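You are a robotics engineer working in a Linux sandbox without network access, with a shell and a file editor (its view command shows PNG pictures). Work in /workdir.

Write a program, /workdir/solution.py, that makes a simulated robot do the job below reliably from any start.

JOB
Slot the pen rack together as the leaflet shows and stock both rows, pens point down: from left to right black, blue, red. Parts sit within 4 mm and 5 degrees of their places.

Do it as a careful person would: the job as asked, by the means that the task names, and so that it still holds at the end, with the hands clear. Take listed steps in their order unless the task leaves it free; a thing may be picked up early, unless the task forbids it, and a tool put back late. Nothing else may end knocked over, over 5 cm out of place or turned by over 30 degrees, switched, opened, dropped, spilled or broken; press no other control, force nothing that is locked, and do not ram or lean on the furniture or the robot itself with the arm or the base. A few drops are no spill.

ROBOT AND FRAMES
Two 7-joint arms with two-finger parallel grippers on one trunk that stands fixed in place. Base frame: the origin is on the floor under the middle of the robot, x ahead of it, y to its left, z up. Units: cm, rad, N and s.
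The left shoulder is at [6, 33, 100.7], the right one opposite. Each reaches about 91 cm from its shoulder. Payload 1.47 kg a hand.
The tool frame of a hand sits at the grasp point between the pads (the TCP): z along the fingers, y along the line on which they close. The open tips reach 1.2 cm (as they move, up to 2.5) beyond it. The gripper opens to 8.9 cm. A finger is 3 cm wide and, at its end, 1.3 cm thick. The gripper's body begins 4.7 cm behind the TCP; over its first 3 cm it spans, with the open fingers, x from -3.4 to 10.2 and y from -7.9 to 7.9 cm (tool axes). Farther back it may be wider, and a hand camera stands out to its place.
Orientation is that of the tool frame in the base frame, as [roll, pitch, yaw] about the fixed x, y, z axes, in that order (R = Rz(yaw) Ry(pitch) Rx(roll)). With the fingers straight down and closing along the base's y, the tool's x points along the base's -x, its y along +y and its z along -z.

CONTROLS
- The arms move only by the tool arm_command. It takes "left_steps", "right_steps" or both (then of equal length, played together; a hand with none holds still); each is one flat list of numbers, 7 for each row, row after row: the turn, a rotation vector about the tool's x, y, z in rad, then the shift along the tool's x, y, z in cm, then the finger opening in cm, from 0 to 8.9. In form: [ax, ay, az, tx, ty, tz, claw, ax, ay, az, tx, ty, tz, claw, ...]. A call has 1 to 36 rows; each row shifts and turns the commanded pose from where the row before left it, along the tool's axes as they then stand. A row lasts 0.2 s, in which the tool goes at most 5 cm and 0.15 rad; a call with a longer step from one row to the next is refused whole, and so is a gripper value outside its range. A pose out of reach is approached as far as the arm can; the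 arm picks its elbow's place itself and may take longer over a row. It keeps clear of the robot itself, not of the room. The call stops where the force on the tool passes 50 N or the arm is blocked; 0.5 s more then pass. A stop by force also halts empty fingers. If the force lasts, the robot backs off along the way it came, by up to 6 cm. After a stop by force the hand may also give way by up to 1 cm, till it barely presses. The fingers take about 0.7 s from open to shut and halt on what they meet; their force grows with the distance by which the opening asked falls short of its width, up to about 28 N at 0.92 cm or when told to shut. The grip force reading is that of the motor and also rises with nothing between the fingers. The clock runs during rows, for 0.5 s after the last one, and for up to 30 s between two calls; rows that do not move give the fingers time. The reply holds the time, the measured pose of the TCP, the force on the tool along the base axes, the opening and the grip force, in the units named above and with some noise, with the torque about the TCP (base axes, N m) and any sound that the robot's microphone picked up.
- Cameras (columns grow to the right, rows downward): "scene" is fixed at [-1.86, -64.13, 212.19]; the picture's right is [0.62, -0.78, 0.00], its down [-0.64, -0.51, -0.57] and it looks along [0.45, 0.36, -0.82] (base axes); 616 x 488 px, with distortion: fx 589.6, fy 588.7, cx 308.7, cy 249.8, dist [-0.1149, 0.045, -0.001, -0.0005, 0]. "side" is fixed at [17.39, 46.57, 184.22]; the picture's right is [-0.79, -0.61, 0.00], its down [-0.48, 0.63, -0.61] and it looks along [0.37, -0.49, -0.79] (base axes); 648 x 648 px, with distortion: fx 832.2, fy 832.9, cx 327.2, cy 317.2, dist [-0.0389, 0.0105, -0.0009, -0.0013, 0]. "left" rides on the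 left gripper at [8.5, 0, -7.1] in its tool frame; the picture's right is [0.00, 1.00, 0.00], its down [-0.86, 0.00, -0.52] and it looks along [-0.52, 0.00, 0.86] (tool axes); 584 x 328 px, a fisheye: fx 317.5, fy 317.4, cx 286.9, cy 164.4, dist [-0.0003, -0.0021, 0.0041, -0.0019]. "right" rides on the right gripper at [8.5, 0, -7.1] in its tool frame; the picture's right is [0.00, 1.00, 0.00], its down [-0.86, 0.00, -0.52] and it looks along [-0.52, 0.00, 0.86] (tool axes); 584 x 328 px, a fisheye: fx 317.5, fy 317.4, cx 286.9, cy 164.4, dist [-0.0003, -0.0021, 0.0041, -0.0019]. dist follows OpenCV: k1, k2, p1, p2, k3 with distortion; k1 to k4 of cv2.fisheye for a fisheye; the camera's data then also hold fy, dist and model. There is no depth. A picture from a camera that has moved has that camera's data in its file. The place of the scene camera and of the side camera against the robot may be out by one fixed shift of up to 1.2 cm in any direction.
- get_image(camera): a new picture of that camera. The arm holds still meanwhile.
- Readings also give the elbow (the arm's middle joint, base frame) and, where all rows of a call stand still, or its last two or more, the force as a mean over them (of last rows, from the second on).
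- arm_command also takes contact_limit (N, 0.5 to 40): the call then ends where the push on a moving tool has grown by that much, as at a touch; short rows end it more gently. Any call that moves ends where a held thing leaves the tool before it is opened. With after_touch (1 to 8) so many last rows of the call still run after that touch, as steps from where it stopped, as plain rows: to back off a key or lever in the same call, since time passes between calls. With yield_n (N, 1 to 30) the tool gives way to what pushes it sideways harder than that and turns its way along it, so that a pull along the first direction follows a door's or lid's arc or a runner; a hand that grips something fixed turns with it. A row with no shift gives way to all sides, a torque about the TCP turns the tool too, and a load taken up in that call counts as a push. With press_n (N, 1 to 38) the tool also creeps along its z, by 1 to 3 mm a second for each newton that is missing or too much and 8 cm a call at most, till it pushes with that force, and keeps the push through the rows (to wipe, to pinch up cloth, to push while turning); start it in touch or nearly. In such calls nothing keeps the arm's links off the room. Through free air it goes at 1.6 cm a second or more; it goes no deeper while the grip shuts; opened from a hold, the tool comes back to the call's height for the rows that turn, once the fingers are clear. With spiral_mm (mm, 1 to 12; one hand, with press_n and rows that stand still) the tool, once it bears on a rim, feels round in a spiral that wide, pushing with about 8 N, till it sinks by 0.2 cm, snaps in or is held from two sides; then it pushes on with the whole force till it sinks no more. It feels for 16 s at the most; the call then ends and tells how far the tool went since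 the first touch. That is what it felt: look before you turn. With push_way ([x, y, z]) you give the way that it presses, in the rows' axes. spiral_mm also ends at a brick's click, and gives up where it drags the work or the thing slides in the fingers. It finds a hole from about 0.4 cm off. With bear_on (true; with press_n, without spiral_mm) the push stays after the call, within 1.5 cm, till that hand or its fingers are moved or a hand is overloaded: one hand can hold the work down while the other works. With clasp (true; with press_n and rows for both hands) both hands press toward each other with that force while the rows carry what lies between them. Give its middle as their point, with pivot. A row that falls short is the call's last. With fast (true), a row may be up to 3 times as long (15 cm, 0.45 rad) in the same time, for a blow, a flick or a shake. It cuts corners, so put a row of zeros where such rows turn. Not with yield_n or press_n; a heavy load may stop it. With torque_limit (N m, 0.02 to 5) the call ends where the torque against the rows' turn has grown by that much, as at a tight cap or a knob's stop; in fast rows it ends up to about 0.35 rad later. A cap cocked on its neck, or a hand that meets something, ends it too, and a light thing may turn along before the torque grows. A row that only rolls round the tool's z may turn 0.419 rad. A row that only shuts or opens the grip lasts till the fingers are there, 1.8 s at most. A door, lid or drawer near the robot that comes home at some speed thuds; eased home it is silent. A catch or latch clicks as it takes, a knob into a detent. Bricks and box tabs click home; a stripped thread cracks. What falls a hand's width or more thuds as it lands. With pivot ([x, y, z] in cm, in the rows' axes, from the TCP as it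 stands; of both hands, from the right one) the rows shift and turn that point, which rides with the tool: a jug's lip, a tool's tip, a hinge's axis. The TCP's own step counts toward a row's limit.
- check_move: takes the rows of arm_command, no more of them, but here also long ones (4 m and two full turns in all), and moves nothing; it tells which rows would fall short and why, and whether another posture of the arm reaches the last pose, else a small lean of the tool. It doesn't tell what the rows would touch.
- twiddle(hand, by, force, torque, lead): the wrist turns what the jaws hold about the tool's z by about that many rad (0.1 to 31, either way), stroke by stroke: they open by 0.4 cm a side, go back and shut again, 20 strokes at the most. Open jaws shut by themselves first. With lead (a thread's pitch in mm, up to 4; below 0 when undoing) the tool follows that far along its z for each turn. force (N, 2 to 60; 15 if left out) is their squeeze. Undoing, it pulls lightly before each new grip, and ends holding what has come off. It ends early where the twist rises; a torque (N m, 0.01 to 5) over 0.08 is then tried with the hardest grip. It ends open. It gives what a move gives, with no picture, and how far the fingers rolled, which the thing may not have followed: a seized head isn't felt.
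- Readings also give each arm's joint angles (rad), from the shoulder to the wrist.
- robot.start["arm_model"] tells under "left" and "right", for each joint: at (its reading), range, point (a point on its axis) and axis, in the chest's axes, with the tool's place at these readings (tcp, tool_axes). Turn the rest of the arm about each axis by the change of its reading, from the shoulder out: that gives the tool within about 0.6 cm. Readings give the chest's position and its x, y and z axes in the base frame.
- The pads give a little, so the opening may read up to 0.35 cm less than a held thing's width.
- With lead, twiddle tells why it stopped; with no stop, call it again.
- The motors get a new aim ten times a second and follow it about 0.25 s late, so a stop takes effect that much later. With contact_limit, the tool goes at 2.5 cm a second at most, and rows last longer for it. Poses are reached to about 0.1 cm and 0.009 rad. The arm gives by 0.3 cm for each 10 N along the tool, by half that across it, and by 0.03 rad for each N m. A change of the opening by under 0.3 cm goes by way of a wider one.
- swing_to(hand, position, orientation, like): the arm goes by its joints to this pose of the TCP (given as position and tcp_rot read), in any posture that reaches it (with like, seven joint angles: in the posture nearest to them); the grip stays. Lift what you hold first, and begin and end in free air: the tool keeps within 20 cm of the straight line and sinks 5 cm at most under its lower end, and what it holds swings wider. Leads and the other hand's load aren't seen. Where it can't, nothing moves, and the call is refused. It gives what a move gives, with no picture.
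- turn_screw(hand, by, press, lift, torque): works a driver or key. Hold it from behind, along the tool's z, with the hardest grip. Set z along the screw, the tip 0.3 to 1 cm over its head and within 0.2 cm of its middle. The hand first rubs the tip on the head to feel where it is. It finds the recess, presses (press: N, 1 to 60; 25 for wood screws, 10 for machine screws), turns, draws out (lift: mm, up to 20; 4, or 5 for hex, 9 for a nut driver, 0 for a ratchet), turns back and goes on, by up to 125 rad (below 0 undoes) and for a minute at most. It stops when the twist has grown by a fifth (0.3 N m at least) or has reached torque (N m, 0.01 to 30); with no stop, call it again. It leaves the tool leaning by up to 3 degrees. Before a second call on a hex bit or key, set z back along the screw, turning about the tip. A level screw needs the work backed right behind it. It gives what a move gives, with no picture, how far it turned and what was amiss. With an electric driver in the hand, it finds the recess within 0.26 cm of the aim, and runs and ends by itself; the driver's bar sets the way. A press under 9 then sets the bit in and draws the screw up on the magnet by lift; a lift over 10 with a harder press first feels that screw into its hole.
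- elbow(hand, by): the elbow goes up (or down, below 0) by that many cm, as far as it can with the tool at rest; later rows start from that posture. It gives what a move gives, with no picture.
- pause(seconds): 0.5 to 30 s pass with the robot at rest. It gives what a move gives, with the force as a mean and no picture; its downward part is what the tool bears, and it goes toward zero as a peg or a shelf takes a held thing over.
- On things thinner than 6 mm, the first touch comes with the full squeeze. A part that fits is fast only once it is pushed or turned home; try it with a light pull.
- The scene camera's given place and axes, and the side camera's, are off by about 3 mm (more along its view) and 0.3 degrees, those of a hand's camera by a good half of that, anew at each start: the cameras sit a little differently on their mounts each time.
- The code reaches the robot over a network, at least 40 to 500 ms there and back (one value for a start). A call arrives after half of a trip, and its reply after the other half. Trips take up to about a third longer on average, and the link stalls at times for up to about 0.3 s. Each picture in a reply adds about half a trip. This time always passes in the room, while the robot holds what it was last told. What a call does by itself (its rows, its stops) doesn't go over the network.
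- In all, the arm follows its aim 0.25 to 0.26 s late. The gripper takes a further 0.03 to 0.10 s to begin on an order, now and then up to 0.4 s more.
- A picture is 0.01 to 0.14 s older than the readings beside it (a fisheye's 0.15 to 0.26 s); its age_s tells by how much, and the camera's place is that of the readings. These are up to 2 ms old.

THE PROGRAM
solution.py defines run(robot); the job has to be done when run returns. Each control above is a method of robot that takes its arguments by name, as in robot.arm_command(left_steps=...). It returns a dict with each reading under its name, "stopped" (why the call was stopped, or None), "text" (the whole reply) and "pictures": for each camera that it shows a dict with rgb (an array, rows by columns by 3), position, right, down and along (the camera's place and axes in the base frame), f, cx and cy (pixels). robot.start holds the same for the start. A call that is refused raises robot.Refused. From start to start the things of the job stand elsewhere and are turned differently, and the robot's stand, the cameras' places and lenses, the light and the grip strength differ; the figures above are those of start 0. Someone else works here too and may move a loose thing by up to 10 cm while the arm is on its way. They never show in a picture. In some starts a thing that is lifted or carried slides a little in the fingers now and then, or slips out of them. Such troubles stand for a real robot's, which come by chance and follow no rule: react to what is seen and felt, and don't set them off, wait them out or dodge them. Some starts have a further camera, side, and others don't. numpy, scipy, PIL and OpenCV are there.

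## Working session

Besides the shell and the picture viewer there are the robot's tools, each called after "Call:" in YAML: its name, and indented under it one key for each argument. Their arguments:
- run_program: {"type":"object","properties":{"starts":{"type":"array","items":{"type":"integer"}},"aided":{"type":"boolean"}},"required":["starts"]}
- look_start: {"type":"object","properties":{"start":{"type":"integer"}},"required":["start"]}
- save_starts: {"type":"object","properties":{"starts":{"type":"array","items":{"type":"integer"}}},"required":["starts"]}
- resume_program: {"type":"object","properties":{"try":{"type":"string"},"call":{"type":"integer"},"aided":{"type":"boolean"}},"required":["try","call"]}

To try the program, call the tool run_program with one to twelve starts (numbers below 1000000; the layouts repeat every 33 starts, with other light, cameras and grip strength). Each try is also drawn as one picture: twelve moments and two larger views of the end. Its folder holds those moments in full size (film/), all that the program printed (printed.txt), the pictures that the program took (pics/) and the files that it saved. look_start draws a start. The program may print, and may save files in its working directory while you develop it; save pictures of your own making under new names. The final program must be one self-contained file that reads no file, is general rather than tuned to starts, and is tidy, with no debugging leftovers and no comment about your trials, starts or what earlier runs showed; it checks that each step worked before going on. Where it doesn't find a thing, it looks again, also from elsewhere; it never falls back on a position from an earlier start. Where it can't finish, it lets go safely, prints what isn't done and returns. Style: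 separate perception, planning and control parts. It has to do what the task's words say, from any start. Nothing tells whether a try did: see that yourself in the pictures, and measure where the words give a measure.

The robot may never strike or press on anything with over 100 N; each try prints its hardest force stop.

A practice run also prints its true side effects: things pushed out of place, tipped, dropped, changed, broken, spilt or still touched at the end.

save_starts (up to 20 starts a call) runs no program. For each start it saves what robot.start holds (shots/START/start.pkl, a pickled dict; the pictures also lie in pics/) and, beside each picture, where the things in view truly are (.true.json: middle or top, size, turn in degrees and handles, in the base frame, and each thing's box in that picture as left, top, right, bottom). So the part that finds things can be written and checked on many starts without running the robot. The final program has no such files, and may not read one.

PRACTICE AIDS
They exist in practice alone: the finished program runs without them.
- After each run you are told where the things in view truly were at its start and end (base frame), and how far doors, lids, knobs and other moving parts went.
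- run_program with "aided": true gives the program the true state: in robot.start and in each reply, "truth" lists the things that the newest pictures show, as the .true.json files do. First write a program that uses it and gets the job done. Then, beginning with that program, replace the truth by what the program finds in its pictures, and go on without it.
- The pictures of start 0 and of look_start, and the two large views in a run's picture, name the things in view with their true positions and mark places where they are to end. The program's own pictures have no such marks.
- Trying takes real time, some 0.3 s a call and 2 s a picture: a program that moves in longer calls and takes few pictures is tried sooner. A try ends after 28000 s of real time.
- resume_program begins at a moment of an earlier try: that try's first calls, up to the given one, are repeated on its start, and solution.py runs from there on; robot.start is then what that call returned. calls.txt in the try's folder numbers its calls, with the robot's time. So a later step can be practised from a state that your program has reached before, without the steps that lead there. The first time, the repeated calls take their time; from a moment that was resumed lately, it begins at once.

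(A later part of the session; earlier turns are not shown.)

```bash
cd /workdir && cat src/38_scene.py src/40_body.py
```

```text
# ======================================================================
# Perception: what stands where
# ======================================================================

NAMES = {BASE: "base", HOLDER: "panel holder", PEN_BLOCK: "pen block", LEAFLET: "leaflet",
         SIDE: "side panel", PLATE: "hole plate", HEADER: "header", PEN: "pen"}


def furniture(x=64.0, y=-6.0):
    """The table under a work place, and the room to either side in front of it, where shop furniture may stand."""
    return Boxes.spanning((x - 20, x + 70, y - 90, y + 110, TABLE_Z - 10, TABLE_Z - 0.5),
                          (-10, x - 13, y + 52, y + 120, 0, 101), (-10, x - 20, y - 120, y - 75, 0, 101))


class Thing:
    """A part or a stand: its pose, the stand that carries it and its place there, its seat, and the grasp that holds it.

    A part that is astray may lie or lean in any attitude.
    """

    def __init__(self, shape, frame, carrier=None, place=None, colour=None, astray=False):
        self.shape, self.frame, self.carrier, self.place, self.colour, self.astray = shape, frame, carrier, place, colour, astray
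        self.name, self.seat, self.grasp = NAMES[shape], None, None

    @property
    def kind(self):
        return self.shape, self.colour

    @property
    def boxes(self):
        return self.shape.boxes.placed(self.frame)

    @property
    def middle(self):
        return apply(self.frame, self.shape.middle)

    @property
    def on_table(self):
        """Whether the thing stands or lies level by itself."""
        return self.carrier is None and self.grasp is None and not self.astray

    @property
    def expected(self):
        """The pose that the thing should have by what holds it."""
        if self.on_table:
            return upright(self.frame, self.frame[2, 3] if self.shape is PLATE else TABLE_Z)
        return self.frame if self.carrier is None else self.carrier.frame @ self.place

    @property
    def doubt(self):
        """How far the thing may be from where it is expected, and in which axes."""
        if self.grasp is not None:
            return IN_HAND[self.shape] if self.grasp.regular else LOOSELY_HELD, self.frame @ self.grasp.tool @ self.grasp.pinch
        if self.astray:
            return ASTRAY, self.frame @ shift(*self.shape.middle)
        return UNMOVED if self.carrier is None else (STORED if self.seat is None else SEATED)[self.shape], self.expected

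    def lodge(self, stand, place, seat=None):
        self.carrier, self.place, self.seat, self.astray = stand, place, seat, False
        self.frame = aligned(self.shape, self.frame, self.expected)

    def dislodge(self):
        self.carrier, self.place, self.seat, self.astray = None, None, None, True


class Scene:
    """Everything on the table as last seen, and the parts that have gone from where they were."""

    def __init__(self):
        self.things, self.gone, self.stands, self.furniture = [], [], {}, furniture()
        self.views = []                      # the latest pictures of the whole work place
        self.inland = None                   # plan map of the distance from the table's edge

    @property
    def base(self):
        return self.stands[BASE]

    def add(self, *arguments):
        self.things.append(Thing(*arguments))
        return self.things[-1]

    def strike_off(self, parts):
        self.things, self.gone = [thing for thing in self.things if thing not in parts], self.gone + parts

    def boxes(self, *without):
        return Boxes.joined(thing.boxes for thing in self.things if thing not in without)

    def obstacles(self, *without):
        """What an arm must keep clear of. A pen that leans in the rack gives way as far as upright."""
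        return Boxes.joined([self.furniture] + [thing.shape.boxes.placed(thing.expected if thing.seat and thing.shape is PEN else thing.frame)
                                                for thing in self.things if thing not in without])

    def leaning(self):
        """The pens in the rack as they really lean."""
        return Boxes.joined(part.boxes for part in self.carried_by(self.base) if part.shape is PEN)

    def risk_at(self, points):
        """How bad it would be to drop a thing from these points."""
        return 4 + np.maximum(points[:, 2] - TABLE_Z, 0) + 2 * np.maximum(12 - look_up(self.inland, points), 0)

    def loose(self, shape=None, colour=None):
        """The parts of a kind, or of all kinds, that are not in the rack."""
        return [thing for thing in self.things if thing.seat is None and (thing.kind == (shape, colour) if shape else thing.shape in SPINS)]

    def missing(self, shape, colour=None):
        """How many parts of a kind are not accounted for."""
        return sum(seat.kind == (shape, colour) for seat in SEATS) - sum(thing.kind == (shape, colour) for thing in self.things)

    def carried_by(self, stand):
        return [thing for thing in self.things if thing.carrier is stand]

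    def group(self, stand):
        return Group([(thing.shape, inverse(stand.frame) @ thing.frame) for thing in [stand] + self.carried_by(stand)])

    def home(self, seat):
        return self.base.frame @ seat.frame

    def part_in(self, seat):
        return next((thing for thing in self.things if thing.seat is seat), None)

    def open_seats(self):
        """The empty seats of the first step that is not done."""
        empty = ([seat for seat in step if self.part_in(seat) is None] for step in STEPS)
        return next((seats for seats in empty if seats), [])

    def bears(self, part):
        """Whether another part in the rack rests on this one."""
        return any(part.seat in other.seat.guides for other in self.carried_by(self.base))

    def mouths(self, seat):
        """Where the openings for a part's ends now are."""
        points = apply(moved(seat.frame, seat.entry * Z), seat.ends)
        return np.array([apply(self.part_in(guide).frame @ inverse(guide.frame) if guide else self.base.frame, point)
                         for guide, point in zip(seat.guides, points)])

    def vacancies(self, shape, colour):
        """Free places for a kind of part, each as a stand, the place in it, and the seat if it is one."""
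        places = [(self.base, seat.frame, seat) for seat in SEATS if seat.kind == (shape, colour)]
        places += [(self.stands[PEN_BLOCK], hole, None) for hole in BLOCK_HOLES if shape is PEN]
        places += [(self.stands[HOLDER], slot @ spin(Z, yaw), None) for slot in HOLDER_SLOTS for yaw in SLOT_TURNS.get(shape, ())]
        return [(stand, place, seat) for stand, place, seat in places
                if all(gap_between(place, part.place)[0] > 1.0 for part in self.carried_by(stand))]

    def bare_places(self):
        """Poses at which a plate could lie on the bare table."""
        bare, grid = plan_maps(self.views, "table", TABLE_Z, self.boxes())[1] > 0.3, plan_grid(TABLE_Z + SHEET / 2)
        points = np.array(list(itertools.product(np.arange(-4, 4.1, 1.0), np.arange(-11, 11.1, 1.0), [0])))
        places = np.array([shift(*at) @ spin(Z, yaw) for at in grid[::5, ::5].reshape(-1, 3) for yaw in range(-80, 81, 20)])
        cells = cells_of(points @ places[:, :3, :3].transpose(0, 2, 1) + places[:, None, :3, 3])[..., :2]
        inside = ((cells >= 0) & (cells < bare.shape)).all((1, 2))
        places = places[inside][bare[cells[inside, :, 0], cells[inside, :, 1]].all(1)]
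        return places[self.boxes().gaps(places, PLATE.boxes.halves[0]) > 2.0]

    # -------------------------------------------------- finding things

    def survey(self, views):
        """Bring the stands up to date from pictures from above; if no part is held, strike off the loose ones that don't show."""
        held = any(thing.grasp for thing in self.things)
        self.strike_off([thing for thing in self.things if thing.astray and not held])
        for shape, room in ((BASE, Boxes()), (HOLDER, HOLDER_ROOM), (PEN_BLOCK, BLOCK_ROOM)):
            if shape not in self.stands:
                self.find_stand(shape, room, views)
            elif self.measure(self.stands[shape], views) is False:
                self.follow_stand(self.stands[shape], views)
        if not held:
            self.strike_off([part for part in self.loose() if self.measure(part, views) is False])
            self.map_table(views)

    def find_stand(self, shape, room, views):
        fit = find_stand(shape, shape, room, views, self.boxes())
        if fit is not None and not self.stands:           # the first find also shows how the cameras sit
            fit = Fit(shape, *fit_mounts([shape], [fit.frame], views, STANDING, [Boxes()]), views, STANDING, reaches=(2,))
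        note('stand', NAMES[shape], fit and (rpy(fit.frame), fit.hits, fit.count, round(fit.support, 2)))
        if fit is None or fit.support < SEEN:
            raise Trouble(f"the {NAMES[shape]} is not to be seen")
        if not self.stands:
            self.furniture = furniture(*fit.frame[:2, 3])
        self.stands[shape] = self.add(shape, fit.frame)

    def follow_stand(self, stand, views):
        """Find a stand that seems to have been moved. It may only be covered, so it stays if it shows nowhere else."""
        fit = find_stand(stand.shape, self.group(stand), Boxes(), views, self.boxes(stand, *self.carried_by(stand)))
        note('follow', stand.name, fit and (rpy(fit.frame), fit.hits, fit.count, round(fit.support, 2)))
        if fit is not None and fit.support > SEEN:
            self.relocate(stand, fit.frame)

    def map_table(self, views):
        """Find the leaflet, and the table top in front of it."""
        leaflet = next((thing for thing in self.things if thing.shape is LEAFLET), None)
        frame = find_leaflet(views, self.boxes(leaflet))
        if frame is None and leaflet is None:
            raise Trouble("the leaflet is not to be seen")
        leaflet = leaflet or self.add(LEAFLET, frame)
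        leaflet.frame = leaflet.frame if frame is None else frame
        covered = Boxes.spanning((-0.5, 60, -23, 23, -1, 1)).placed(leaflet.frame).holds(plan_grid(TABLE_Z).reshape(-1, 3))
        table = table_map(views, self.boxes())
        self.views, self.inland = views, CELL * distance_transform_edt(table) * ~covered.reshape(table.shape)

    def find_plates(self, views):
        for fit in find_plates(views, self.boxes()) if self.missing(PLATE) else ():
            note('plate', rpy(fit.frame), fit.hits, fit.count, round(fit.support, 2))
            if fit.support > CLEARLY_SEEN and self.missing(PLATE):
                self.add(PLATE, fit.frame)

    def take_stock(self, stand, views):
        """Find anew what stands in the panel holder or in the pen block."""
        self.things = [thing for thing in self.things if thing.carrier is not stand]
        (self.find_panels if stand.shape is HOLDER else self.find_pens)(stand, views)

    def find_panels(self, holder, views):
        for shape, place, fit in sorted(find_panels(holder.frame, views, self.boxes()), key=lambda entry: -entry[2].evidence):
            note('slot', NAMES[shape], rpy(fit.frame), fit.hits, fit.count, round(fit.support, 2))
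            if fit.support > SEEN and self.missing(shape):
                facing = spin(Z, 180 * (shape is HEADER and print_faces_front(fit.frame, views, self.boxes()) < 0))
                self.add(shape, fit.frame @ facing, holder, place @ facing)

    def find_pens(self, block, views):
        pens = [self.add(PEN, block.frame @ hole, block, hole) for hole in BLOCK_HOLES]
        for pen in pens:
            fit = search_fit(PEN, pen.frame, views, STORED[PEN], self.boxes(pen), enough=0.5)
            pen.frame, pen.colour = fit.frame, pen_colour(fit.frame, views, self.boxes(pen))
            note('pen', pen.colour, rpy(fit.frame), fit.hits, fit.count, round(fit.support, 2))
            if pen.colour is None and fit.support < SEEN:
                self.things.remove(pen)

    def last_known(self, shape, colour):
        """Where a missing part was last known to be; one that has never been seen is taken to belong over the base."""
        return next((thing.frame for thing in reversed(self.gone) if thing.kind == (shape, colour)), moved(self.base.frame, 10 * Z))

    def seek(self, shape, colour, views, suspects):
        """The likeliest pose of a missing part, as a stray that is not entered yet, and its support."""
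        hints = [stand.frame @ place for stand, place, _ in self.vacancies(shape, colour)] + [part.frame for part in suspects]
        fit = find_stray(shape, colour, views, self.things, self.inland > 0, self.last_known(shape, colour), hints)
        note('seek', NAMES[shape], colour, len(views), fit and (rpy(fit.frame), fit.hits, fit.count, round(fit.support, 2)))
        return (None, 0.0) if fit is None else (Thing(shape, fit.frame, colour=colour, astray=True), fit.support)

    def enter(self, part, views):
        """Add a part that has been found; it is astray unless it sits in a stand or is a plate that lies level."""
        part.frame = facing_up(part, views, self.boxes())
        for stand, place, seat in self.vacancies(*part.kind):
            if sits(part.shape, part.frame, stand.frame @ place, 5 if seat else 10):
                part.lodge(stand, place, seat)
        for level in (upright(part.frame, TABLE_Z + height + SHEET / 2) for height in (0.0, REST_HEIGHT) if part.shape is PLATE):
            if (gap_between(part.frame, level) < (0.15, 1.2)).all():
                part.frame, part.astray = level, False
        self.things.append(part)
        note('FOUND', part.name, part.colour, rpy(part.frame), 'astray', part.astray, part.carrier and part.carrier.name, part.seat and part.seat.name)

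    # -------------------------------------------------- measuring known things

    def relocate(self, thing, frame):
        """Give a thing a new pose; what it carries goes along."""
        change = frame @ inverse(thing.frame)
        for other in [thing] + self.carried_by(thing):
            other.frame = squared(change @ other.frame)

    def measure(self, thing, views, slack=0.0):
        """Bring the pose of a thing up to date; returns whether it shows there, or None if the views cannot tell."""
        fit = self.fit_standing(thing, views) if thing.on_table else self.fit_part(thing, views, slack)
        note('measure', thing.name, rpy(fit.frame), 'd', tw(inverse(thing.frame) @ fit.frame), fit.hits, fit.count, round(fit.support, 2))
        if fit.support >= (CLEARLY_SEEN if thing.on_table and thing.shape is PLATE else SEEN):
            self.relocate(thing, fit.frame)
            return True
        telling = fit.count > (20 if thing.shape is PEN else 50) and (thing.seat is None or fit.support < HARDLY_SEEN)
        return False if telling else None

    def calibrate(self, views):
        """Find how the cameras sit on their mounts, from the white things on the table."""
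        things, errors = [self.base] + self.loose(PLATE), {view.camera: view.camera.error for view in views}
        frames = fit_mounts([thing.shape for thing in things], [thing.expected for thing in things], views, STANDING,
                            [self.boxes(thing) for thing in things])
        support = Fit(BASE, frames[0], views, UNMOVED, self.boxes(self.base), reaches=(2,)).support
        note('calib', rpy(frames[0]), round(support, 2), *[tw(camera.error) for camera in errors])
        if support < CLEARLY_SEEN:
            for camera, error in errors.items():
                camera.error = error
            raise Trouble("the base is not where it was")
        for thing, frame in zip(things, frames):
            self.relocate(thing, frame)

    def confirm(self, thing, views, needed=True):
        """Measure a thing; if it is not there, that is trouble."""
        if self.measure(thing, views) not in (True, needed or None):
            raise Trouble(f"the {thing.name} is not where it was")

    def confirm_loose(self, part, views):
        """Make sure of a part that is to be taken, and of the stand that it is in."""
        if part.carrier is not None:
            self.confirm(part.carrier, views, needed=False)
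        self.confirm(part, views)
        colour = part.colour and pen_colour(part.frame, views, self.boxes(part))
        if colour not in (part.colour, None):
            part.colour = colour
            raise Trouble(f"the pen is {colour} after all")

    def measure_rack(self, views):
        """The base, and then the parts in it whose lean may have changed; returns False if the base does not show."""
        if self.measure(self.base, views) is False:
            return False
        for part in filter(None, map(self.part_in, STEPS[1] + STEPS[0])):
            self.measure(part, views)
        return True

    def is_home(self, part, views):
        """Whether a part sits in its seat, for all that the views tell."""
        home = self.measure(part, views, UNSEATED) is not False and sits(part.shape, part.frame, self.home(part.seat))
        note('HOME', part.seat.name, home, *misfit(part.shape, part.frame, self.home(part.seat)))
        return home

    def fit_standing(self, thing, views):
        """A thing on the table is first sought together with what it carries."""
        group, others = self.group(thing), self.boxes(thing, *self.carried_by(thing))
        whole = Fit(group, thing.expected, views, UNMOVED, others)
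        if whole.support < (0.8 if thing.shape is PLATE else 0.6):
            wider = search_fit(group, thing.expected, views, STANDING, others)
            whole = wider if wider.evidence > whole.evidence + 12 + 0.04 * whole.count else whole
        if len(group.members) > 1:
            carried = Group(group.members[1:]).boxes.placed(whole.frame)
            alone = Fit(thing.shape, upright(whole.frame), views, UNMOVED / 2, Boxes.joined([others, carried]), reaches=(3, 2))
            whole.frame = alone.frame if alone.support > 0.6 and alone.count > 60 else whole.frame
        return whole

    def fit_part(self, part, views, slack):
        """A part in a hand, in a stand or astray; side panels under a plate lean as far as the plate is off to one side."""
        guess, (spread, axes), plates = part.expected, part.doubt, [self.part_in(seat) for seat in STEPS[1] if self.part_in(seat)]
        if part.shape is SIDE and part.seat and plates:
            _, aside, height = (inverse(self.base.frame) @ plates[-1].frame)[:3, 3]
            guess, spread = guess @ spin(X, math.degrees(-aside / (height - GROOVE_FLOOR))), spread * LINKED
        first = np.clip(as_twist(inverse(axes) @ part.frame @ inverse(guess) @ axes), -2 * spread, 2 * spread)
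        others, enough = self.boxes(part), 0.55 if part.shape is PEN else 0.75
        fit = search_fit(part.shape, guess, views, spread + slack, others, axes, enough, first)
        return fit if part.grasp is None or fit.support > enough else fit_slid(fit, part.shape, guess, views, spread, others, axes)


# ======================================================================
# Planning: the robot's own body
# ======================================================================

UPPER_ARM, FOREARM, FOREARM_KINK = 29.77, 35.12, math.radians(12.75)
WRIST_BACK, WRIST_ASIDE = 24.7, 7.6          # from the TCP back along the tool, then aside to the wrist
CAMERA = pose(Rotation.from_matrix([[0, -0.8563, -0.5165], [1, 0, 0], [0, -0.5165, 0.8563]]).as_matrix(), (8.5, 0, -7.1))
WIDE_OPEN, FINGER = 8.9, 1.21                # widest opening, thickness of a fingertip


def fingertip(gap):
    """How far the tips reach beyond the TCP at an opening."""
    return float(np.interp(gap, [0, 2, 4.5, 6.5, WIDE_OPEN], [2.44, 2.5, 2.34, 1.98, 1.24]))


def finger_boxes(gap):
    """Both fingers: tip, shank and knuckle."""
    tip, face = fingertip(gap), gap / 2
    knuckle = np.interp(gap, [0.5, 2.4, 6.0, WIDE_OPEN], [-1.1, -1.4, -2.2, -3.4])
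    steps = ((FINGER, tip - 1.0, tip), (1.6, knuckle, tip - 1.0), (min(4.1, 8.0 - face), -11.0, knuckle))
    return Boxes.spanning(*[(-1.5, 1.5, side * face, side * (face + thickness), back, front)
                            for thickness, back, front in steps for side in (1, -1)])


PALM = Boxes.spanning((-3.7, 3.7, -5.2, 5.2, -15, -4.7),         # housing
                      (3.7, 11.1, -1.4, 1.4, -16, -6.3),         # camera on its stalk
                      (-6.6, -3.7, -2.0, 2.0, -14.5, -7.7),      # motor
                      (-4.4, 4.4, -4.4, 4.4, -30, -15))          # last link


class Posture:
    """How an arm stands for each of a stack of tool poses, with its elbow turned toward a direction."""

    def __init__(self, shoulder, poses, toward=Z):
        axis = poses[:, :3, 2]
        corner = poses[:, :3, 3] - WRIST_BACK * axis
        forearm = unit(corner - shoulder)
        for _ in range(7):
            aside = unit(forearm - dot(forearm, axis) * axis)
            wrist = corner - WRIST_ASIDE * aside
            span = np.linalg.norm(wrist - shoulder, axis=1, keepdims=True)
            out = (wrist - shoulder) / span
            up = unit(toward - dot(out, toward) * out)
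            drop = np.arccos(np.clip((FOREARM ** 2 + span ** 2 - UPPER_ARM ** 2) / (2 * FOREARM * span), -1, 1))
            cosine, sine = np.cos(drop + FOREARM_KINK), np.sin(drop + FOREARM_KINK)
            forearm, above = cosine * out - sine * up, sine * out + cosine * up
        bend = unit(axis - dot(axis, forearm) * forearm)
        elbow = wrist - FOREARM * (np.cos(drop) * out - np.sin(drop) * up)
        self.spare = UPPER_ARM + FOREARM - span[:, 0]
        self.twist = np.arctan2(dot(np.cross(-above, bend), forearm), dot(-above, bend))[:, 0]
        self.flex = np.arccos(np.clip(dot(forearm, axis), -1, 1))[:, 0]
        self.roll = np.arctan2(dot(aside, poses[:, :3, 1]), dot(aside, poses[:, :3, 0]))[:, 0]
        self.frames = np.stack([frames_from(aside, axis, (corner + wrist) / 2), frames_from(above, forearm, wrist - 16 * forearm),
                                frames_from(np.cross(out, up), unit(elbow - shoulder), (shoulder + 2 * elbow) / 3)], 1)
        self.halves = np.array([(8.0, 6.0, 4.8), (5.5, 6.0, 20.0), (6.5, 6.5, 15.0)])
        radius = dot(elbow - shoulder, up)       # the arm may swing its elbow outward of where it is expected
        self.swung = frames_from(up, out, elbow - 0.3 * radius * up + (0.7 * radius + 6) * np.sign(shoulder[1]) * np.cross(up, out))

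    @property
    def ease(self):
        """Up to 0.6 for a posture that is neither stretched nor twisted."""
        return (0.2 * np.minimum(self.spare, 3) - 0.3 * np.maximum(1.3 - self.spare, 0) - 0.1 * abs(self.roll)
                - np.maximum(0.7 - self.flex, 0))

    def feasible(self, spare=0.6):
        """Within reach, and with the wrist's joints well inside their ranges."""
        return ((self.spare > spare) & (self.spare < 40) & (self.flex > 0.3) & (self.flex < 2.6)
                & (abs(self.twist) < 2.0) & (abs(self.roll) < 2.75))


class Body:
    """One arm with its hand and whatever the hand carries, as boxes."""

    def __init__(self, shoulder, gap, load=None, margin=0.0):
        self.shoulder = shoulder
        self.hand = Boxes.joined([finger_boxes(gap).grown(margin), PALM.grown(0.3)] + ([] if load is None else [load]))

    def boxes(self, tool, elbow):
        posture = Posture(self.shoulder, tool[None], elbow - self.shoulder)
        return Boxes.joined([self.hand.placed(tool), Boxes(posture.frames[0], posture.halves)])

    def rooms(self, poses, obstacles):
        """The room around each of the body's boxes at each pose, and the postures."""
        posture = Posture(self.shoulder, poses)
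        frames = np.concatenate([poses[:, None] @ self.hand.frames, posture.frames, posture.swung[:, None]], 1)
        return obstacles.gaps(frames, np.vstack([self.hand.halves, posture.halves + 0.7, (10, 7, 8)])), posture

    def assess(self, poses, obstacles, spare=0.6):
        """The room around the body at each pose, -inf where the arm cannot go, and the postures."""
        poses = np.reshape(poses, (-1, 4, 4))
        posture, room = Posture(self.shoulder, poses), np.full(len(poses), -np.inf)
        fine = posture.feasible(spare)
        room[fine] = self.rooms(poses[fine], obstacles)[0].min(1)
        return room, posture
```

```bash
cd /workdir && cat src/50_control.py src/55_arms.py
```

```text
# ======================================================================
# Control: the hands
# ======================================================================

SHOULDERS = {"left": (6.0, 33.0, 0.0), "right": (6.0, -33.0, 0.0)}      # from the chest
BERTH = 2.0                                  # how far the arms keep off each other, unless they pass a part


class Hand:
    """One arm: its latest readings, the pose last commanded, its camera, and the thing it holds and the seat that is for."""

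    def __init__(self, robot, name):
        self.robot, self.name, self.other = robot, name, None
        self.side = 1 if name == "left" else -1
        self.shoulder = np.add(robot.start["chest position"], SHOULDERS[name])
        self.load = self.errand = self.tool = None
        self.reserved = Boxes()              # room that the arm is about to need
        self.berth, self.pictures = BERTH, 0
        self.failures = []                   # tool poses at which a grasp has failed
        self.read(robot.start)
        self.aim, self.opening = self.tool, min(self.gap, WIDE_OPEN)
        picture = robot.start["pictures"][name]
        self.camera = Camera(picture)
        self.camera_offset = (self.tool @ CAMERA)[:3, 3] - picture["position"]      # pictures against readings

    def read(self, reply):
        tool = pose(Rotation.from_euler("xyz", reply[self.name + "_tcp_rot"]).as_matrix(), reply[self.name + "_position"])
        if self.load is not None:
            self.load.frame = squared(tool @ self.load_in_tool)
        self.tool, self.gap, self.force = tool, reply[self.name + "_finger_gap"], np.array(reply[self.name + "_contact_force"])
        self.joints, self.elbow = np.array(reply[self.name + "_joint angles"]), np.array(reply[self.name + "_elbow"])

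    @property
    def load_in_tool(self):
        return inverse(self.tool) @ self.load.frame

    def call(self, control, **arguments):
        try:
            reply = getattr(self.robot, control)(**arguments)
        except self.robot.Refused as refusal:
            raise Trouble(f"the {self.name} arm refused a move: {refusal}") from None
        self.read(reply)
        self.other.read(reply)
        return reply

    def body(self, sag=0.0):
        """The arm with its load, which may hang lower by the sag."""
        load = self.load and self.load.shape.boxes.placed(self.load_in_tool).swept(-sag * self.tool[2, :3])
        return Body(self.shoulder, self.gap, load)

    def boxes(self, margin=0.0):
        """The arm and the hand as they stand, without what the hand holds."""
        return Body(self.shoulder, self.gap, margin=margin).boxes(self.tool, self.elbow)

    def let_go(self):
        """Note that the held thing is no longer in the fingers."""
        thing, self.load = self.load, None
        thing.grasp, thing.astray = None, True
        return thing

    def take_hold(self, part, grasp, frame):
        """Note that the fingers have closed on a part that stood at a pose; the pads have centred it between them."""
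        offset = as_twist(inverse(self.tool @ grasp.pinch) @ frame @ grasp.tool @ grasp.pinch) * [1, 0, 1, 0, 1, 0]
        part.frame = self.tool @ grasp.pinch @ as_frame(offset) @ inverse(grasp.tool @ grasp.pinch)
        part.carrier, part.grasp, part.astray, self.load = None, grasp, False, part

    def tool_for(self, frame):
        """The tool pose that puts the held thing at a pose."""
        return frame @ inverse(self.load_in_tool)

    def rows(self, poses):
        """The argument that takes the hand from the first pose through the others."""
        twists = [as_twist(inverse(a) @ b) for a, b in zip(poses, poses[1:])]
        return {self.name + "_steps": [float(value) for twist in twists for value in (*twist[3:], *twist[:3], self.opening)]}

    def can_pass(self, corners):
        return "would fall short" not in self.robot.check_move(**self.rows([self.aim] + corners))["text"]

    def send(self, poses, **options):
        """Play one row to each pose; returns why the arm stopped early, or None."""
        for first in range(0, len(poses), 36):
            path = [self.aim] + poses[first:first + 36]
            stopped, self.aim = self.call("arm_command", **self.rows(path), **options)["stopped"], path[-1]
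            if stopped:                      # the commanded pose stays on its line, as far along as the tool got
                along = np.concatenate([line(a, b, 0.02, 0.2) for a, b in zip(path, path[1:])])
                self.aim = min(along, key=lambda frame: gap_between(frame, self.tool) @ np.array([1, 0.02]))
            if self.load is not None and (self.gap < self.load.grasp.width - 0.35 or "left the tool" in (stopped or "")):
                lost = self.let_go()
                raise Trouble(f"the {lost.name} has left the {self.name} hand")
            if stopped:
                return stopped
        return None

    def through(self, corners, step, degrees=7.5, rests=1):
        """Row poses along straight legs through the corners, resting at each."""
        poses = [self.aim]
        for corner in corners:
            poses += list(line(poses[-1], corner, step, degrees)[1:]) + [corner] * rests
        return poses[1:]

    def go(self, *corners, step=3.0):
        """Move through free air and come to rest."""
        stopped = self.send(self.through(corners, step) + [corners[-1]])
        if stopped:
            raise Trouble(f"the {self.name} arm {stopped}")
        if gap_between(self.tool, self.aim)[0] > 2.0:
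            self.aim = self.tool
            raise Trouble(f"the {self.name} arm fell short of its goal")

    def feel(self, *corners, limit=3.0, step=0.15):
        """Move slowly and stop at a touch; returns whether there was one."""
        return bool(self.send(self.through(corners, step, 1.5, rests=0), contact_limit=limit))

    def trim(self, share):
        """Take it that a share of the gap between the commanded and the measured pose will last."""
        miss = as_twist(inverse(self.aim) @ self.tool)
        note('trim', self.tool[:3, 3] - self.aim[:3, 3], np.degrees(self.aim[:3, :3] @ miss[3:]))
        self.aim = self.aim @ as_frame(share * miss)

    def settle(self, *corners, rounds=1):
        """Creep to a nearby pose; each round averages more of the arm's error away."""
        for done in range(rounds):
            self.go(*corners[-1 if done else 0:], step=0.6)
            self.trim(0.35 if rounds == 1 else 0.8 / (done + 1))

    def grip(self, opening):
        self.opening = opening
        self.send([self.aim])

    def swing(self, target):
        """Go to a pose by the joints, into the elbow-up posture."""
        posture, way = Posture(self.shoulder, target[None]), target[:3, 3] - self.shoulder
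        like = [-self.side * math.atan2(way[1], way[0]), 0.3, 0.0, 1.6, -self.side * posture.twist[0], posture.flex[0],
                self.side * posture.roll[0]]
        reply = self.call("swing_to", hand=self.name, position=target[:3, 3].tolist(), like=[float(angle) for angle in like],
                          orientation=Rotation.from_matrix(target[:3, :3]).as_euler("xyz").tolist())
        self.aim = self.tool if reply["stopped"] else target
        if reply["stopped"]:
            raise Trouble(f"the {self.name} arm {reply['stopped']}")

    def look(self):
        picture, self.pictures = self.robot.get_image(camera=self.name)["pictures"][self.name], self.pictures + 1
        blocked = [hand.boxes(0.1) for hand in (self, self.other)]
        if self.load is not None and self.load.shape is PEN and self.load.grasp.regular:      # seen end on, it tells nothing sure
            blocked.append(self.load.boxes.grown(0.2))
        return View(self.camera, moved(camera_pose(picture), self.camera_offset), Boxes.joined(blocked), picture["rgb"])


# ======================================================================
# Control: getting about
# ======================================================================

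class Arms:
    """Moves both hands among the things of the scene."""

    def __init__(self, robot, scene):
        self.scene, self.hands = scene, (Hand(robot, "left"), Hand(robot, "right"))
        self.hands[0].other, self.hands[1].other = self.hands[::-1]

    @property
    def loaded(self):
        """The hand that holds a part, or None."""
        return next((hand for hand in self.hands if hand.load is not None), None)

    def nearest(self, thing):
        return min(self.hands, key=lambda hand: np.linalg.norm(thing.middle - hand.shoulder))

    def obstacles(self, hand):
        return Boxes.joined([self.scene.obstacles(hand.load), hand.other.boxes().grown(hand.other.berth), hand.other.reserved])

    def route(self, hand, goal):
        """A load stays low over the work place, away from the table's edges, and with room under it to slide."""
        obstacles, area = self.obstacles(hand), np.array([stand.middle for stand in self.scene.stands.values()])
        for sag, margins in ((SLIDE, (1.5, 0.8)), (SLIDE / 2, (0.8,)), (0, (0.8, 0.3))) if hand.load else ():
            router, hanging = Router(hand.body(sag), hand.aim, goal, obstacles), hand.tool[2, 3] - hand.load.boxes.lowest
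            with contextlib.suppress(Blocked):
                return router.improve(*router.search(margins, area), lambda points: self.scene.risk_at(points - hanging * Z))
            note('no route with sag', sag)
        return Router(hand.body(), hand.aim, goal, obstacles).search((3.0, 1.8, 0.8, 0.3))[0]

    def travel(self, hand, goal):
        route = self.route(hand, goal)
        if not hand.can_pass(route):
            raise Blocked(f"the {hand.name} arm cannot follow its route")
        hand.go(*route, step=4.5 if hand.load is None else 2.5)
        hand.trim(0.7)
        note(hand.name[0], 'travel', len(route), rpy(hand.tool), 'q', hand.joints)

    def above(self, hand, tool, most=SLIDE + 0.8):
        """The pose as far over a tool pose, up to a limit, as the hand can go straight."""
        steps = np.array([moved(tool, up * Z) for up in np.linspace(0, most, 7)])
        room = hand.body().assess(steps, self.obstacles(hand), 0.3)[0]
        return steps[max(0, np.cumprod(room > min(room[0] - 0.15, 0.3)).sum() - 1)]

    def park(self, hand, yielding=True):
        """Take a hand up and back, and its elbow to the top; if the other arm is in the way, that goes first."""
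        home = hand_pose((41, hand.side * 42, 111), 0)
        try:
            if gap_between(hand.aim, home)[0] > 1.0:
                self.travel(hand, home)
        except Blocked:
            if not yielding:
                raise
            self.park(hand.other, False)
            self.travel(hand, home)
        if abs(hand.joints[2]) > 0.3 and hand.load is None:
            hand.swing(home)
            note('swung', hand.joints)

    def wake(self, hand):
        """Bring a hand from wherever it starts to above the table."""
        hand.opening = WIDE_OPEN
        above = moved(hand.aim, max(0, 111 - hand.aim[2, 3]) * Z)
        hand.go(above, pose(above[:3, :3], (50, hand.side * 30, 111)), step=4.5)
        hand.swing(hand_pose((63, hand.side * 19, 108), 0, 25))

    def withdraw(self, hand):
        """After trouble, take a hand gently straight up until it is clear of everything."""
        if hand.load is None and hand.opening == 0:
            hand.grip(hand.gap + 0.3)
        steps = np.array([moved(hand.aim, up * Z) for up in np.arange(0, 9, 0.5)])
        room = hand.body().assess(steps, self.obstacles(hand), 0.1)[0]
        target = steps[np.minimum(room, 1.0).argmax()]
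        if gap_between(hand.aim, target)[0] > 0.1:
            hand.feel(target, limit=8.0, step=0.3)


# ======================================================================
# Control: looking
# ======================================================================

SUSPECT, FOUND = 0.35, 0.55                  # the support that a missing part must have before a close look, and after it
MOST_SEARCHES = 3                            # in vain, for one kind of part


class Eyes:
    """Takes the hands' cameras to where they tell most, and keeps the scene up to date."""

    def __init__(self, arms):
        self.arms, self.scene, self.hands = arms, arms.scene, arms.hands
        self.acquainted, self.sought_in_vain = False, []

    def overview(self, thorough):
        """Pictures of the whole work place, each time from a little elsewhere; a loaded hand joins in only to be thorough."""
        views = []
        for hand in self.hands:
            if hand.load is not None and not thorough:
                views.append(hand.look())
                continue
            for x, y, azimuth, tilt in ((63, 19, 0, 25), (68, 31, -25, 48)):
                offset = RANDOM.uniform((-3, -1, 0), (1, 3, 3)) * (hand.pictures > 1) + 3 * Z * (hand.load is not None)
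                with contextlib.suppress(Blocked):
                    self.arms.travel(hand, hand_pose(((x, y, 108) + offset) * [1, hand.side, 1], hand.side * azimuth, tilt))
                    if hand.load is None and hand.opening < WIDE_OPEN:
                        hand.grip(WIDE_OPEN)
                views.append(hand.look())
        return views

    def inspect(self, hand, things, count=1, known=(), with_mount=False, lowest=91.0):
        """Pictures from the places where the hand's camera adds most to what the known views tell about the things."""
        targets, views = {thing: Boxes.joined([self.scene.boxes(thing), hand.other.boxes()]) for thing in things}, []
        for _ in range(count):
            options = plan_viewpoints(hand.body(), hand.camera, hand.aim, targets, [*known, *views], self.arms.obstacles(hand), with_mount, lowest)
            for option in options[:12]:
                with contextlib.suppress(Blocked):
                    self.arms.travel(hand, option)
                    break
                note('blocked', rpy(option))
            views.append(hand.look())
        return views

    def look_around(self, hands, things, count=2, known=(), **options):
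        """Pictures of things by each of some hands in turn, with the other one out of the way."""
        views = []
        for hand in hands:
            self.arms.park(hand.other)
            views += self.inspect(hand, things, count, [*known, *views], **options)
        return views

    def survey(self, thorough):
        """Find out anew how everything stands."""
        views = self.overview(thorough)
        self.scene.survey(views)
        if not self.acquainted:
            self.get_acquainted(views)
        if self.arms.loaded is None:
            self.verify(self.scene.carried_by(self.scene.base), views)
            self.scene.strike_off([part for part in self.scene.loose() if self.scene.missing(*part.kind) < 0])      # of a wrong colour
            for kind in dict.fromkeys(seat.kind for seat in SEATS):
                while self.scene.missing(*kind) > 0 and self.sought_in_vain.count(kind) < MOST_SEARCHES:
                    if not self.search(kind, views):
                        self.sought_in_vain.append(kind)
                        break

    def get_acquainted(self, views):
        """Find the parts where they are laid out, and how the cameras sit."""
        stores = [self.scene.stands[HOLDER], self.scene.stands[PEN_BLOCK]]
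        self.scene.find_plates(views)
        for stand in stores:
            self.scene.take_stock(stand, views)
        close = [view for hand in self.hands for view in self.look_around([hand], [self.scene.base], 3, with_mount=True)]
        self.scene.calibrate(views + close)
        for stand in stores:
            closer = views + self.look_around([self.arms.nearest(stand)], self.scene.carried_by(stand) or [stand], 2, views)
            self.scene.take_stock(stand, closer)
            self.scene.confirm(stand, closer)
        self.acquainted = True

    def search(self, kind, overview):
        """Look for a missing part from ever more places; a find counts once it has had a close look."""
        fallen = let_fall(kind[0], self.scene.last_known(*kind), self.scene.boxes())
        places, looked_at, close = [Thing(kind[0], fallen, astray=True), *self.scene.stands.values()], [], []
        for _ in range(9):
            views = overview + close[-6:]
            part, support = self.scene.seek(*kind, views, [thing for thing in looked_at[-2:] if thing.astray])
            distances = [np.linalg.norm(part.middle - thing.middle) for thing in looked_at if part is not None and thing.astray]
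            if support > FOUND and min(distances[-2:], default=np.inf) < 3.0:
                self.scene.enter(part, views)
                return True
            if support > FOUND or (support > SUSPECT and min(distances, default=np.inf) > 1.0):
                places.insert(0, part)
            if not places:
                break
            looked_at.append(places.pop(0))
            hands = self.hands if looked_at[-1] is self.scene.base else [self.arms.nearest(looked_at[-1])]
            close += self.look_around(hands, looked_at[-1:], 2, views, lowest=94.0)
        return False

    def verify(self, parts, views):
        """Whether parts sit in the rack, from the top down. One that fails a closer look too is struck off, unless it bears others."""
        amiss = []
        for part in sorted(parts, key=lambda part: -SEATS.index(part.seat)):
            if self.scene.is_home(part, views) or self.scene.bears(part):
                continue
            closer = self.look_around(self.hands, [part], lowest=94.0)
            if self.scene.measure_rack(closer) and not self.scene.is_home(part, closer):
                amiss.append(part.seat)
                part.dislodge()
                self.scene.strike_off([part])
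        return amiss
```

```bash
cd /workdir && cat src/45_plan.py src/47_order.py dev/tail.py dev/build.py
```

```text
# ======================================================================
# Planning: routes and viewpoints
# ======================================================================

SLIDE = 1.8                                  # how far a carried thing may slide down in the fingers unnoticed


def landmarks(body, start, goal):
    """The ends of a way, and tool poses through which it might lead."""
    nodes = [start, goal]
    for end in (start, goal):
        inward = unit((body.shoulder - end[:3, 3]) * [1, 1, 0])
        for up, back in itertools.product((3, 7, 12, 18), (0, 4, 10)):
            nodes.append(moved(end, up * Z + back * inward))
        for way, far in itertools.product((-end[:3, 2], inward, np.sign(body.shoulder[1]) * Y), (5, 12)):
            nodes.append(moved(end, far * way))
        for height, back, swivel in itertools.product((97, 106), (0, 8), (-110, -55, 0, 55, 110)):
            place = end[:3, 3] + back * inward
            lean = spin(np.cross(Z, inward), 15)
            nodes.append(shift(place[0], place[1], height) @ lean @ hand_pose((0, 0, 0), heading(-inward) + swivel))
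    for share, height in itertools.product((0.3, 0.5, 0.7), (95, 100, 106)):
        for end in (start, goal, line(start, goal, 1e3, 90)[1]):
            nodes.append(moved(end, np.append((start * (1 - share) + goal * share)[:2, 3], height) - end[:3, 3]))
    return np.array(nodes)


class Router:
    """Finds the corner poses of a way from a start to a goal."""

    def __init__(self, body, start, goal, obstacles):
        self.body, self.ends, self.obstacles = body, np.array([start, goal]), obstacles
        self.end_rooms, posture = body.rooms(self.ends, obstacles)
        self.cramped = not posture.feasible(0.1)[0]

    def room_on(self, a, b):
        """The least room on a straight leg; near the ends of the way, each box may be as tight as it is there."""
        poses = line(a, b, 1.0, 4.0)
        rooms, posture = self.body.rooms(poses, self.obstacles)
        away = np.linalg.norm(poses[:, :3, 3] - self.ends[:, None, :3, 3], axis=2)
        if not (posture.feasible(0.1) | (self.cramped & (away[0] < 3))).all():
            return -np.inf
        allowed = (self.end_rooms[:, None] - 0.1 + 0.2 * np.maximum(away - 3, 0)[..., None]).min(0)
        return rooms[rooms < allowed].min(initial=np.inf)

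    def search(self, margins, area=None):
        """A short way with the first margin of room that can be had, and that margin. The area is a set of points to stay among."""
        nodes = landmarks(self.body, *self.ends)
        if area is not None:
            spots = np.vstack([area, self.ends[:, :3, 3]])[:, :2]
            nodes = nodes[((nodes[:, :2, 3] > spots.min(0) - 4.1) & (nodes[:, :2, 3] < spots.max(0) + 4.1)).all(1)]
        rooms, posture = self.body.assess(nodes, self.obstacles, 0.1)
        angles = angles_between(nodes, nodes)
        lengths = np.hypot(np.linalg.norm(nodes[:, None, :3, 3] - nodes[:, :3, 3], axis=2), 0.3 * angles) + 6
        direct = (angles < 150) & (abs(posture.roll - posture.roll[:, None]) < 2.6)      # not round the wrist's end stop
        room_on = functools.cache(lambda a, b: self.room_on(nodes[a], nodes[b]))
        for margin in margins if rooms[1] > -0.7 else ():
            usable = (rooms >= min(margin, max(0.0, rooms[:2].min()))) | (np.arange(len(nodes)) < 2)
            costs = np.where(usable & usable[:, None] & direct, lengths, 0)
            for _ in range(1200):
                before, path = dijkstra(costs, indices=0, return_predecessors=True)[1], [1]
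                while before[path[0]] >= 0:
                    path.insert(0, before[path[0]])
                if path[0] != 0:
                    break
                blocked = next((leg for leg in sorted(map(sorted, zip(path, path[1:]))) if room_on(*leg) < margin), None)
                if blocked is None:
                    return list(nodes[path[1:]]), margin
                costs[blocked, blocked[::-1]] = 0
        raise Blocked("there is no free way for the arm")

    def improve(self, corners, margin, risk):
        """Shift corners at random, keeping each change that leaves the way free and lowers the risk summed along it."""
        def price(*poses):
            legs = [(np.linspace(a[:3, 3], b[:3, 3], 5), gap_between(a, b)) for a, b in zip(poses, poses[1:])]
            return sum(risk(points).mean() * math.hypot(distance, 0.3 * angle) for points, (distance, angle) in legs)

        path = [self.ends[0]] + corners
        for spread in np.linspace(4.0, 0.8, 240) if len(path) > 2 else ():
            index = RANDOM.integers(1, len(path) - 1)
            before, old, after = path[index - 1:index + 2]
            between = line(before, after, 1e3, 15)
            new = pose(RANDOM.choice([old, RANDOM.choice(between)])[:3, :3], old[:3, 3] + spread * RANDOM.normal(size=3))
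            if price(before, new, after) < price(before, old, after) and self.room_on(before, new) >= margin <= self.room_on(new, after):
                path[index] = new
        return path[1:]


def view_information(view, thing, others, with_mount):
    """What a picture from a view tells about the thing's pose, and about the camera's mount."""
    outline = Outline(view, thing.shape, thing.frame, others, stride=3)
    world, _, slopes = outline.linearise(thing.frame)
    rows = np.hstack([twist_slopes(world, slopes, thing.doubt[1])] + [-twist_slopes(world, slopes, view.pose)] * with_mount)
    return 3 * rows.T @ (rows * outline.weight[:, None])


def plan_viewpoints(body, camera, tool, targets, views, obstacles, with_mount, lowest):
    """Tool poses, best first, from which a hand's camera adds most to what the views tell about the targets.

    The targets map each thing to the boxes that may hide it.
    """
    centre, size = np.mean([thing.boxes.frames[:, :3, 3].mean(0) for thing in targets], 0), 6000
    outward = unit(RANDOM.normal(size=(size, 3)))
    outward[:, 2] = 0.25 + abs(outward[:, 2])
    eyes = centre + unit(outward) * (15 + np.minimum(RANDOM.exponential(10, (size, 1)), 35))
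    along = unit(unit(centre - eyes) + 0.13 * RANDOM.normal(size=(size, 3)))
    tools = frames_from(unit(np.cross(along, RANDOM.normal(size=(size, 3)))), along, eyes) @ inverse(CAMERA)
    posture = Posture(body.shoulder, tools)
    easy = posture.feasible(2.0) & (abs(posture.roll) < 2.3) & (abs(posture.twist) < 1.5)
    tools = tools[easy & (tools[:, 2, 2] < -0.3) & (tools[:, 2, 3] > lowest)][:1200]
    tools = tools[body.assess(tools, obstacles)[0] > 2.0][:130]
    doubts = np.array([gap_between(tool, option) @ np.array([0.01, 0.004]) for option in tools])
    for thing, others in targets.items():
        known = np.diag(np.concatenate([thing.doubt[0]] + [MOUNT_SPREAD] * with_mount) ** -2.0)
        known = known + sum(view_information(view, thing, others, with_mount) for view in views)
        floor = np.diag(np.tile(np.repeat([0.012, 0.0008], 3), 1 + with_mount) ** 2)      # no picture does better
        for index, option in enumerate(tools):
            gain = view_information(View(camera, option @ CAMERA, body.hand.placed(option)), thing, others, with_mount)
            doubts[index] += np.linalg.slogdet(np.linalg.inv(known + gain) + floor)[1] * (1 + (thing.grasp is not None))
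    return tools[np.argsort(doubts)]


# ======================================================================
# Planning: what to take next
# ======================================================================

HANDY = 0.4                                  # the least rating of a transfer that can be relied on


class Planner:
    """Decides which part is taken next, by which hand, and where it goes."""

    def __init__(self, scene, hands):
        self.scene, self.hands = scene, hands

    def best_transfer(self, parts, goals, drop, extra=Boxes(), without=()):
        return max((plan_transfer(hand, part, goals, drop, Boxes.joined([extra, self.scene.obstacles(part, *without)]))
                    for part in parts for hand in self.hands), key=lambda transfer: transfer.rating)

    def any_transfer(self, parts, goals, drop):
        """The best transfer, or where that is poor a better way for the hands to get hold of one of the parts."""
        best = self.best_transfer(parts, goals, drop, self.scene.leaning())
        best = self.best_transfer(parts, goals, drop) if best.rating < -1 else best
        rescues = [plan_rescue(hand, part, self.scene.obstacles(part)) for part in parts for hand in self.hands
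                   if best.rating < (0 if part.astray else -1)]
        return max([best] + rescues, key=lambda transfer: transfer.rating)

    def goal_for(self, hand, goals, costs, drop):
        """The goal that suits the part in a hand best, clear of leaning pens if that can be had, or None."""
        options = (best_goal(hand, goals, costs, drop, Boxes.joined([extra, self.scene.obstacles(hand.load)]))
                   for extra in (self.scene.leaning(), Boxes()))
        return next((goal for goal in options if goal is not None), None)

    def standing_sides(self):
        """The room that the side panels will take, with their play."""
        return Boxes.joined(SIDE.boxes.placed(self.scene.home(seat)) for seat in STEPS[0]).grown(0.2)

    def handy_places(self, plate, least=-np.inf):
        """Places on the bare table from which a plate can go to either seat once the side panels stand, and their costs."""
        places, grasps = self.scene.bare_places(), GRASPS[PLATE]
        later, ratings = Boxes.joined([self.standing_sides(), self.scene.obstacles(plate)]), np.full(len(places), -np.inf)
        for hand in self.hands if len(places) else ():
            placing = np.min([rate_strokes(hand, grasps, with_spins(PLATE, [self.scene.home(seat)]), seat.hover, later).max(1)
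                              for seat in STEPS[1]], 0) / 2 - [grasp.cost for grasp in grasps]
            easy = np.argsort(-placing)[:12:3]
            taking = rate_strokes(hand, [grasps[index] for index in easy], with_spins(PLATE, places), RISE[PLATE], later)
            ratings = np.maximum(ratings, (taking / 2 + placing[easy, None]).reshape(len(easy), -1, 2).max((0, 2)))
        costs = sum(np.linalg.norm(places[:, :3, 3] - thing.middle, axis=1) for thing in (self.scene.base, plate)) / 70 - ratings
        bar = max(least, min(HANDY + 0.15, ratings.max(initial=-np.inf) - 0.1))
        best = [index for index in np.argsort(costs) if ratings[index] > bar][:250]
        return places[best], costs[best]

    def destination(self, part, seat):
        """The goals for a part that is meant for a seat or else for the table, their costs, and the height to come down from."""
        if seat is not None:
            return [self.scene.home(seat)], [0.0], seat.hover
        places, costs = self.handy_places(part)
        if not len(places):
            raise Trouble(f"there is no room on the table for the {part.name}")
        return places, costs, RISE[PLATE]

    def plate_to_stage(self):
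        """A transfer to a handier place for a plate that lies astray or that the side panels would put out of reach, or None."""
        for plate in sorted(self.scene.loose(PLATE), key=lambda plate: (not plate.astray, -plate.frame[0, 3])):
            rating = -np.inf if plate.astray else min(
                self.best_transfer([plate], [self.scene.home(seat)], seat.hover, self.standing_sides(), self.scene.loose(SIDE)).rating
                for seat in STEPS[1])
            note('later', rpy(plate.frame), round(rating, 2))
            places = self.handy_places(plate, max(rating, HANDY) + 0.15 if rating > -np.inf else rating)[0] if rating < HANDY else ()
            if len(places):
                transfer = (self.any_transfer if plate.astray else self.best_transfer)([plate], places, RISE[PLATE])
                if transfer.rating > rating:
                    return transfer
        return None

    def next_transfer(self):
        """The transfer to make and the seat that it is for: plates that must make way, then strays, then for the hardest seat."""
        seats, options = self.scene.open_seats(), []
        staging = self.plate_to_stage() if seats == STEPS[0] else None
        if staging is not None:
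            return staging, None
        for seat in seats:
            parts = self.scene.loose(*seat.kind)
            transfers = [self.any_transfer(some, [self.scene.home(seat)], seat.hover)
                         for some in ([part for part in parts if part.astray is astray] for astray in (True, False)) if some]
            transfers = [transfer for transfer in transfers if transfer.rating > -np.inf]
            if transfers:
                options.append(((not transfers[0].part.astray, transfers[-1].rating), transfers[0], seat))
        if not options:
            raise Trouble(f"no part for the {seats[0].name} is to be seen within reach")
        return min(options, key=lambda option: option[0])[1:]


# ---------------------------------------------------------------- development harness
import pickle, time, sys, traceback, os
np.set_printoptions(precision=2, suppress=True, linewidth=170)
class EndOfLog(BaseException): pass
CPU_CAP=globals().get('CPU_CAP',750); CPU0=[0]
class Recorder:
    def __init__(s, robot, replay=None, upto=0):
        s.robot=robot; s.Refused=robot.Refused if robot else type('Refused',(Exception,),{})
        s.old=pickle.load(open(replay,'rb'))[:upto+1] if replay else []
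        s.start=s.old[0][2] if s.old else robot.start
        s.log=[('start',{},s.start)]; s.time=0; s.truth=s.start.get('truth')
    def __getattr__(s,n):
        def f(**k):
            i=len(s.log)
            if s.robot is not None and time.process_time()-CPU0[0]>CPU_CAP: raise EndOfLog('cpu cap')
            if i<len(s.old):
                m,k0,o=s.old[i]
                if m!=n or k0.keys()!=k.keys(): raise EndOfLog(f'replay differs at {i}: {m} {list(k0)} vs {n} {list(k)}')
                if 'refused' in o: s.log.append((n,k,o)); raise s.Refused(o['refused'])
            else:
                if s.robot is None: raise EndOfLog('end')
                try: o=getattr(s.robot,n)(**k)
                except s.Refused as e:
                    s.log.append((n,k,{'refused':str(e)})); raise
            s.log.append((n,k,o)); s.time=o.get('time',s.time)
            if 'truth' in o: s.truth=o['truth']
            return o
        return f
REC=None
NOTES=None
def note(*a):
    print(f'[{len(REC.log)-1} {REC.time:.0f}s]',*a,file=NOTES or sys.stdout,flush=True)
def rpy(F): return np.r_[F[:3,3],Rotation.from_matrix(F[:3,:3]).as_euler('xyz',degrees=True)]
def tw(F): t=as_twist(F); return np.r_[t[:3],np.degrees(t[3:])]
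def extra(o): return ' | '.join(l for l in o['text'].split('\n') if not l.startswith(('left_','right_','time','chest','left joints','right joints')))[:400]
_call=Hand.call
def call(self,control,**k):
    o=_call(self,control,**k); opts={a:b for a,b in k.items() if not a.endswith('_steps') and control=='arm_command'}
    if opts or o.get('stopped') or extra(o) or VERBOSE: note(self.name[0],control[:5],opts,self.tool[:3,3],'F',self.force,'gap',self.gap,extra(o))
    return o
Hand.call=call
_view_init=View.__init__
def view_init(s,camera,given,blocked,rgb=None):
    _view_init(s,camera,given,blocked,rgb); s.rgb=rgb
    if rgb is not None and SEARCHING: SEARCHING[-1].append((s.camera,s.given,s.blocked,rgb))
SEARCHING=[]
View.__init__=view_init
def plain_scene(S):
    def t(x): return dict(name=x.name,frame=x.frame.copy(),carrier=x.carrier and x.carrier.name,place=x.place,colour=x.colour,astray=x.astray,seat=x.seat and x.seat.name)
    return dict(things=[t(x) for x in S.things],gone=[t(x) for x in S.gone],inland=S.inland)
_search=Eyes.search
def search(E,kind,views):
    d=dict(kind=(NAMES[kind[0]],kind[1]),before=plain_scene(E.scene),first=len(views)); r=None; SEARCHING.append([(v.camera,v.given,v.blocked,v.rgb) for v in views])
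    try:
        r=_search(E,kind,views); return r
    finally:
        views=SEARCHING.pop()
        d.update(result=r,after=plain_scene(E.scene),truths={i:o['truth'] for i,(_,_,o) in list(enumerate(REC.log))[-150:] if 'truth' in o and o.get('pictures')},
          start={h.name:{k:v for k,v in REC.start['pictures'][h.name].items() if k!='truth'} for h in E.hands},cams={h.name:(h.camera.error,h.camera.gains) for h in E.hands},
          views=[(next(h.name for h in E.hands if h.camera is c),g,b.frames,b.halves,cv2.imencode('.png',np.asarray(rgb,np.uint8))[1]) for c,g,b,rgb in views])
        pickle.dump(d,open(os.path.join(os.environ.get('DUMP','.'),f'search_{len(REC.log)-1:04d}.pkl'),'wb'))
Eyes.search=search
VERBOSE=False
_run=globals().get('main_run') or run
def run(robot,replay=REPLAY):
    global REC,NOTES
    if robot: NOTES=open('notes.txt','w')
    REC=Recorder(robot,*replay); t=CPU0[0]=time.process_time()
    try: _run(REC)
    except EndOfLog as e: print('ENDOFLOG',e)
    except Exception: traceback.print_exc(file=NOTES or sys.stdout); print(traceback.format_exc()[-300:])
    finally:
        note('cpu',round(time.process_time()-t),'rss',__import__('resource').getrusage(0).ru_maxrss//1024)
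        if robot: pickle.dump(REC.log,open('log.pkl','wb'))
"""build.py [exp.py] [--replay RUN CALL] [--final]"""
import sys,glob
a=sys.argv[1:]; src=''.join(open(f).read() for f in sorted(glob.glob('/workdir/src/*.py')))
if '--final' in a: open('/workdir/solution.py','w').write(src.rstrip()+'\n'); sys.exit()
rep=()
if '--replay' in a: i=a.index('--replay'); rep=(f'/workdir/runs/{a[i+1]}/log.pkl',int(a[i+2])); a=a[:i]+a[i+3:]
out='/workdir/solution.py'
if '--out' in a: i=a.index('--out'); out=a[i+1]; a=a[:i]+a[i+2:]
open(out,'w').write(src+''.join(open(f).read()+'\n' for f in a)+f'REPLAY={rep!r}\n'+open('/workdir/dev/tail.py').read())
```

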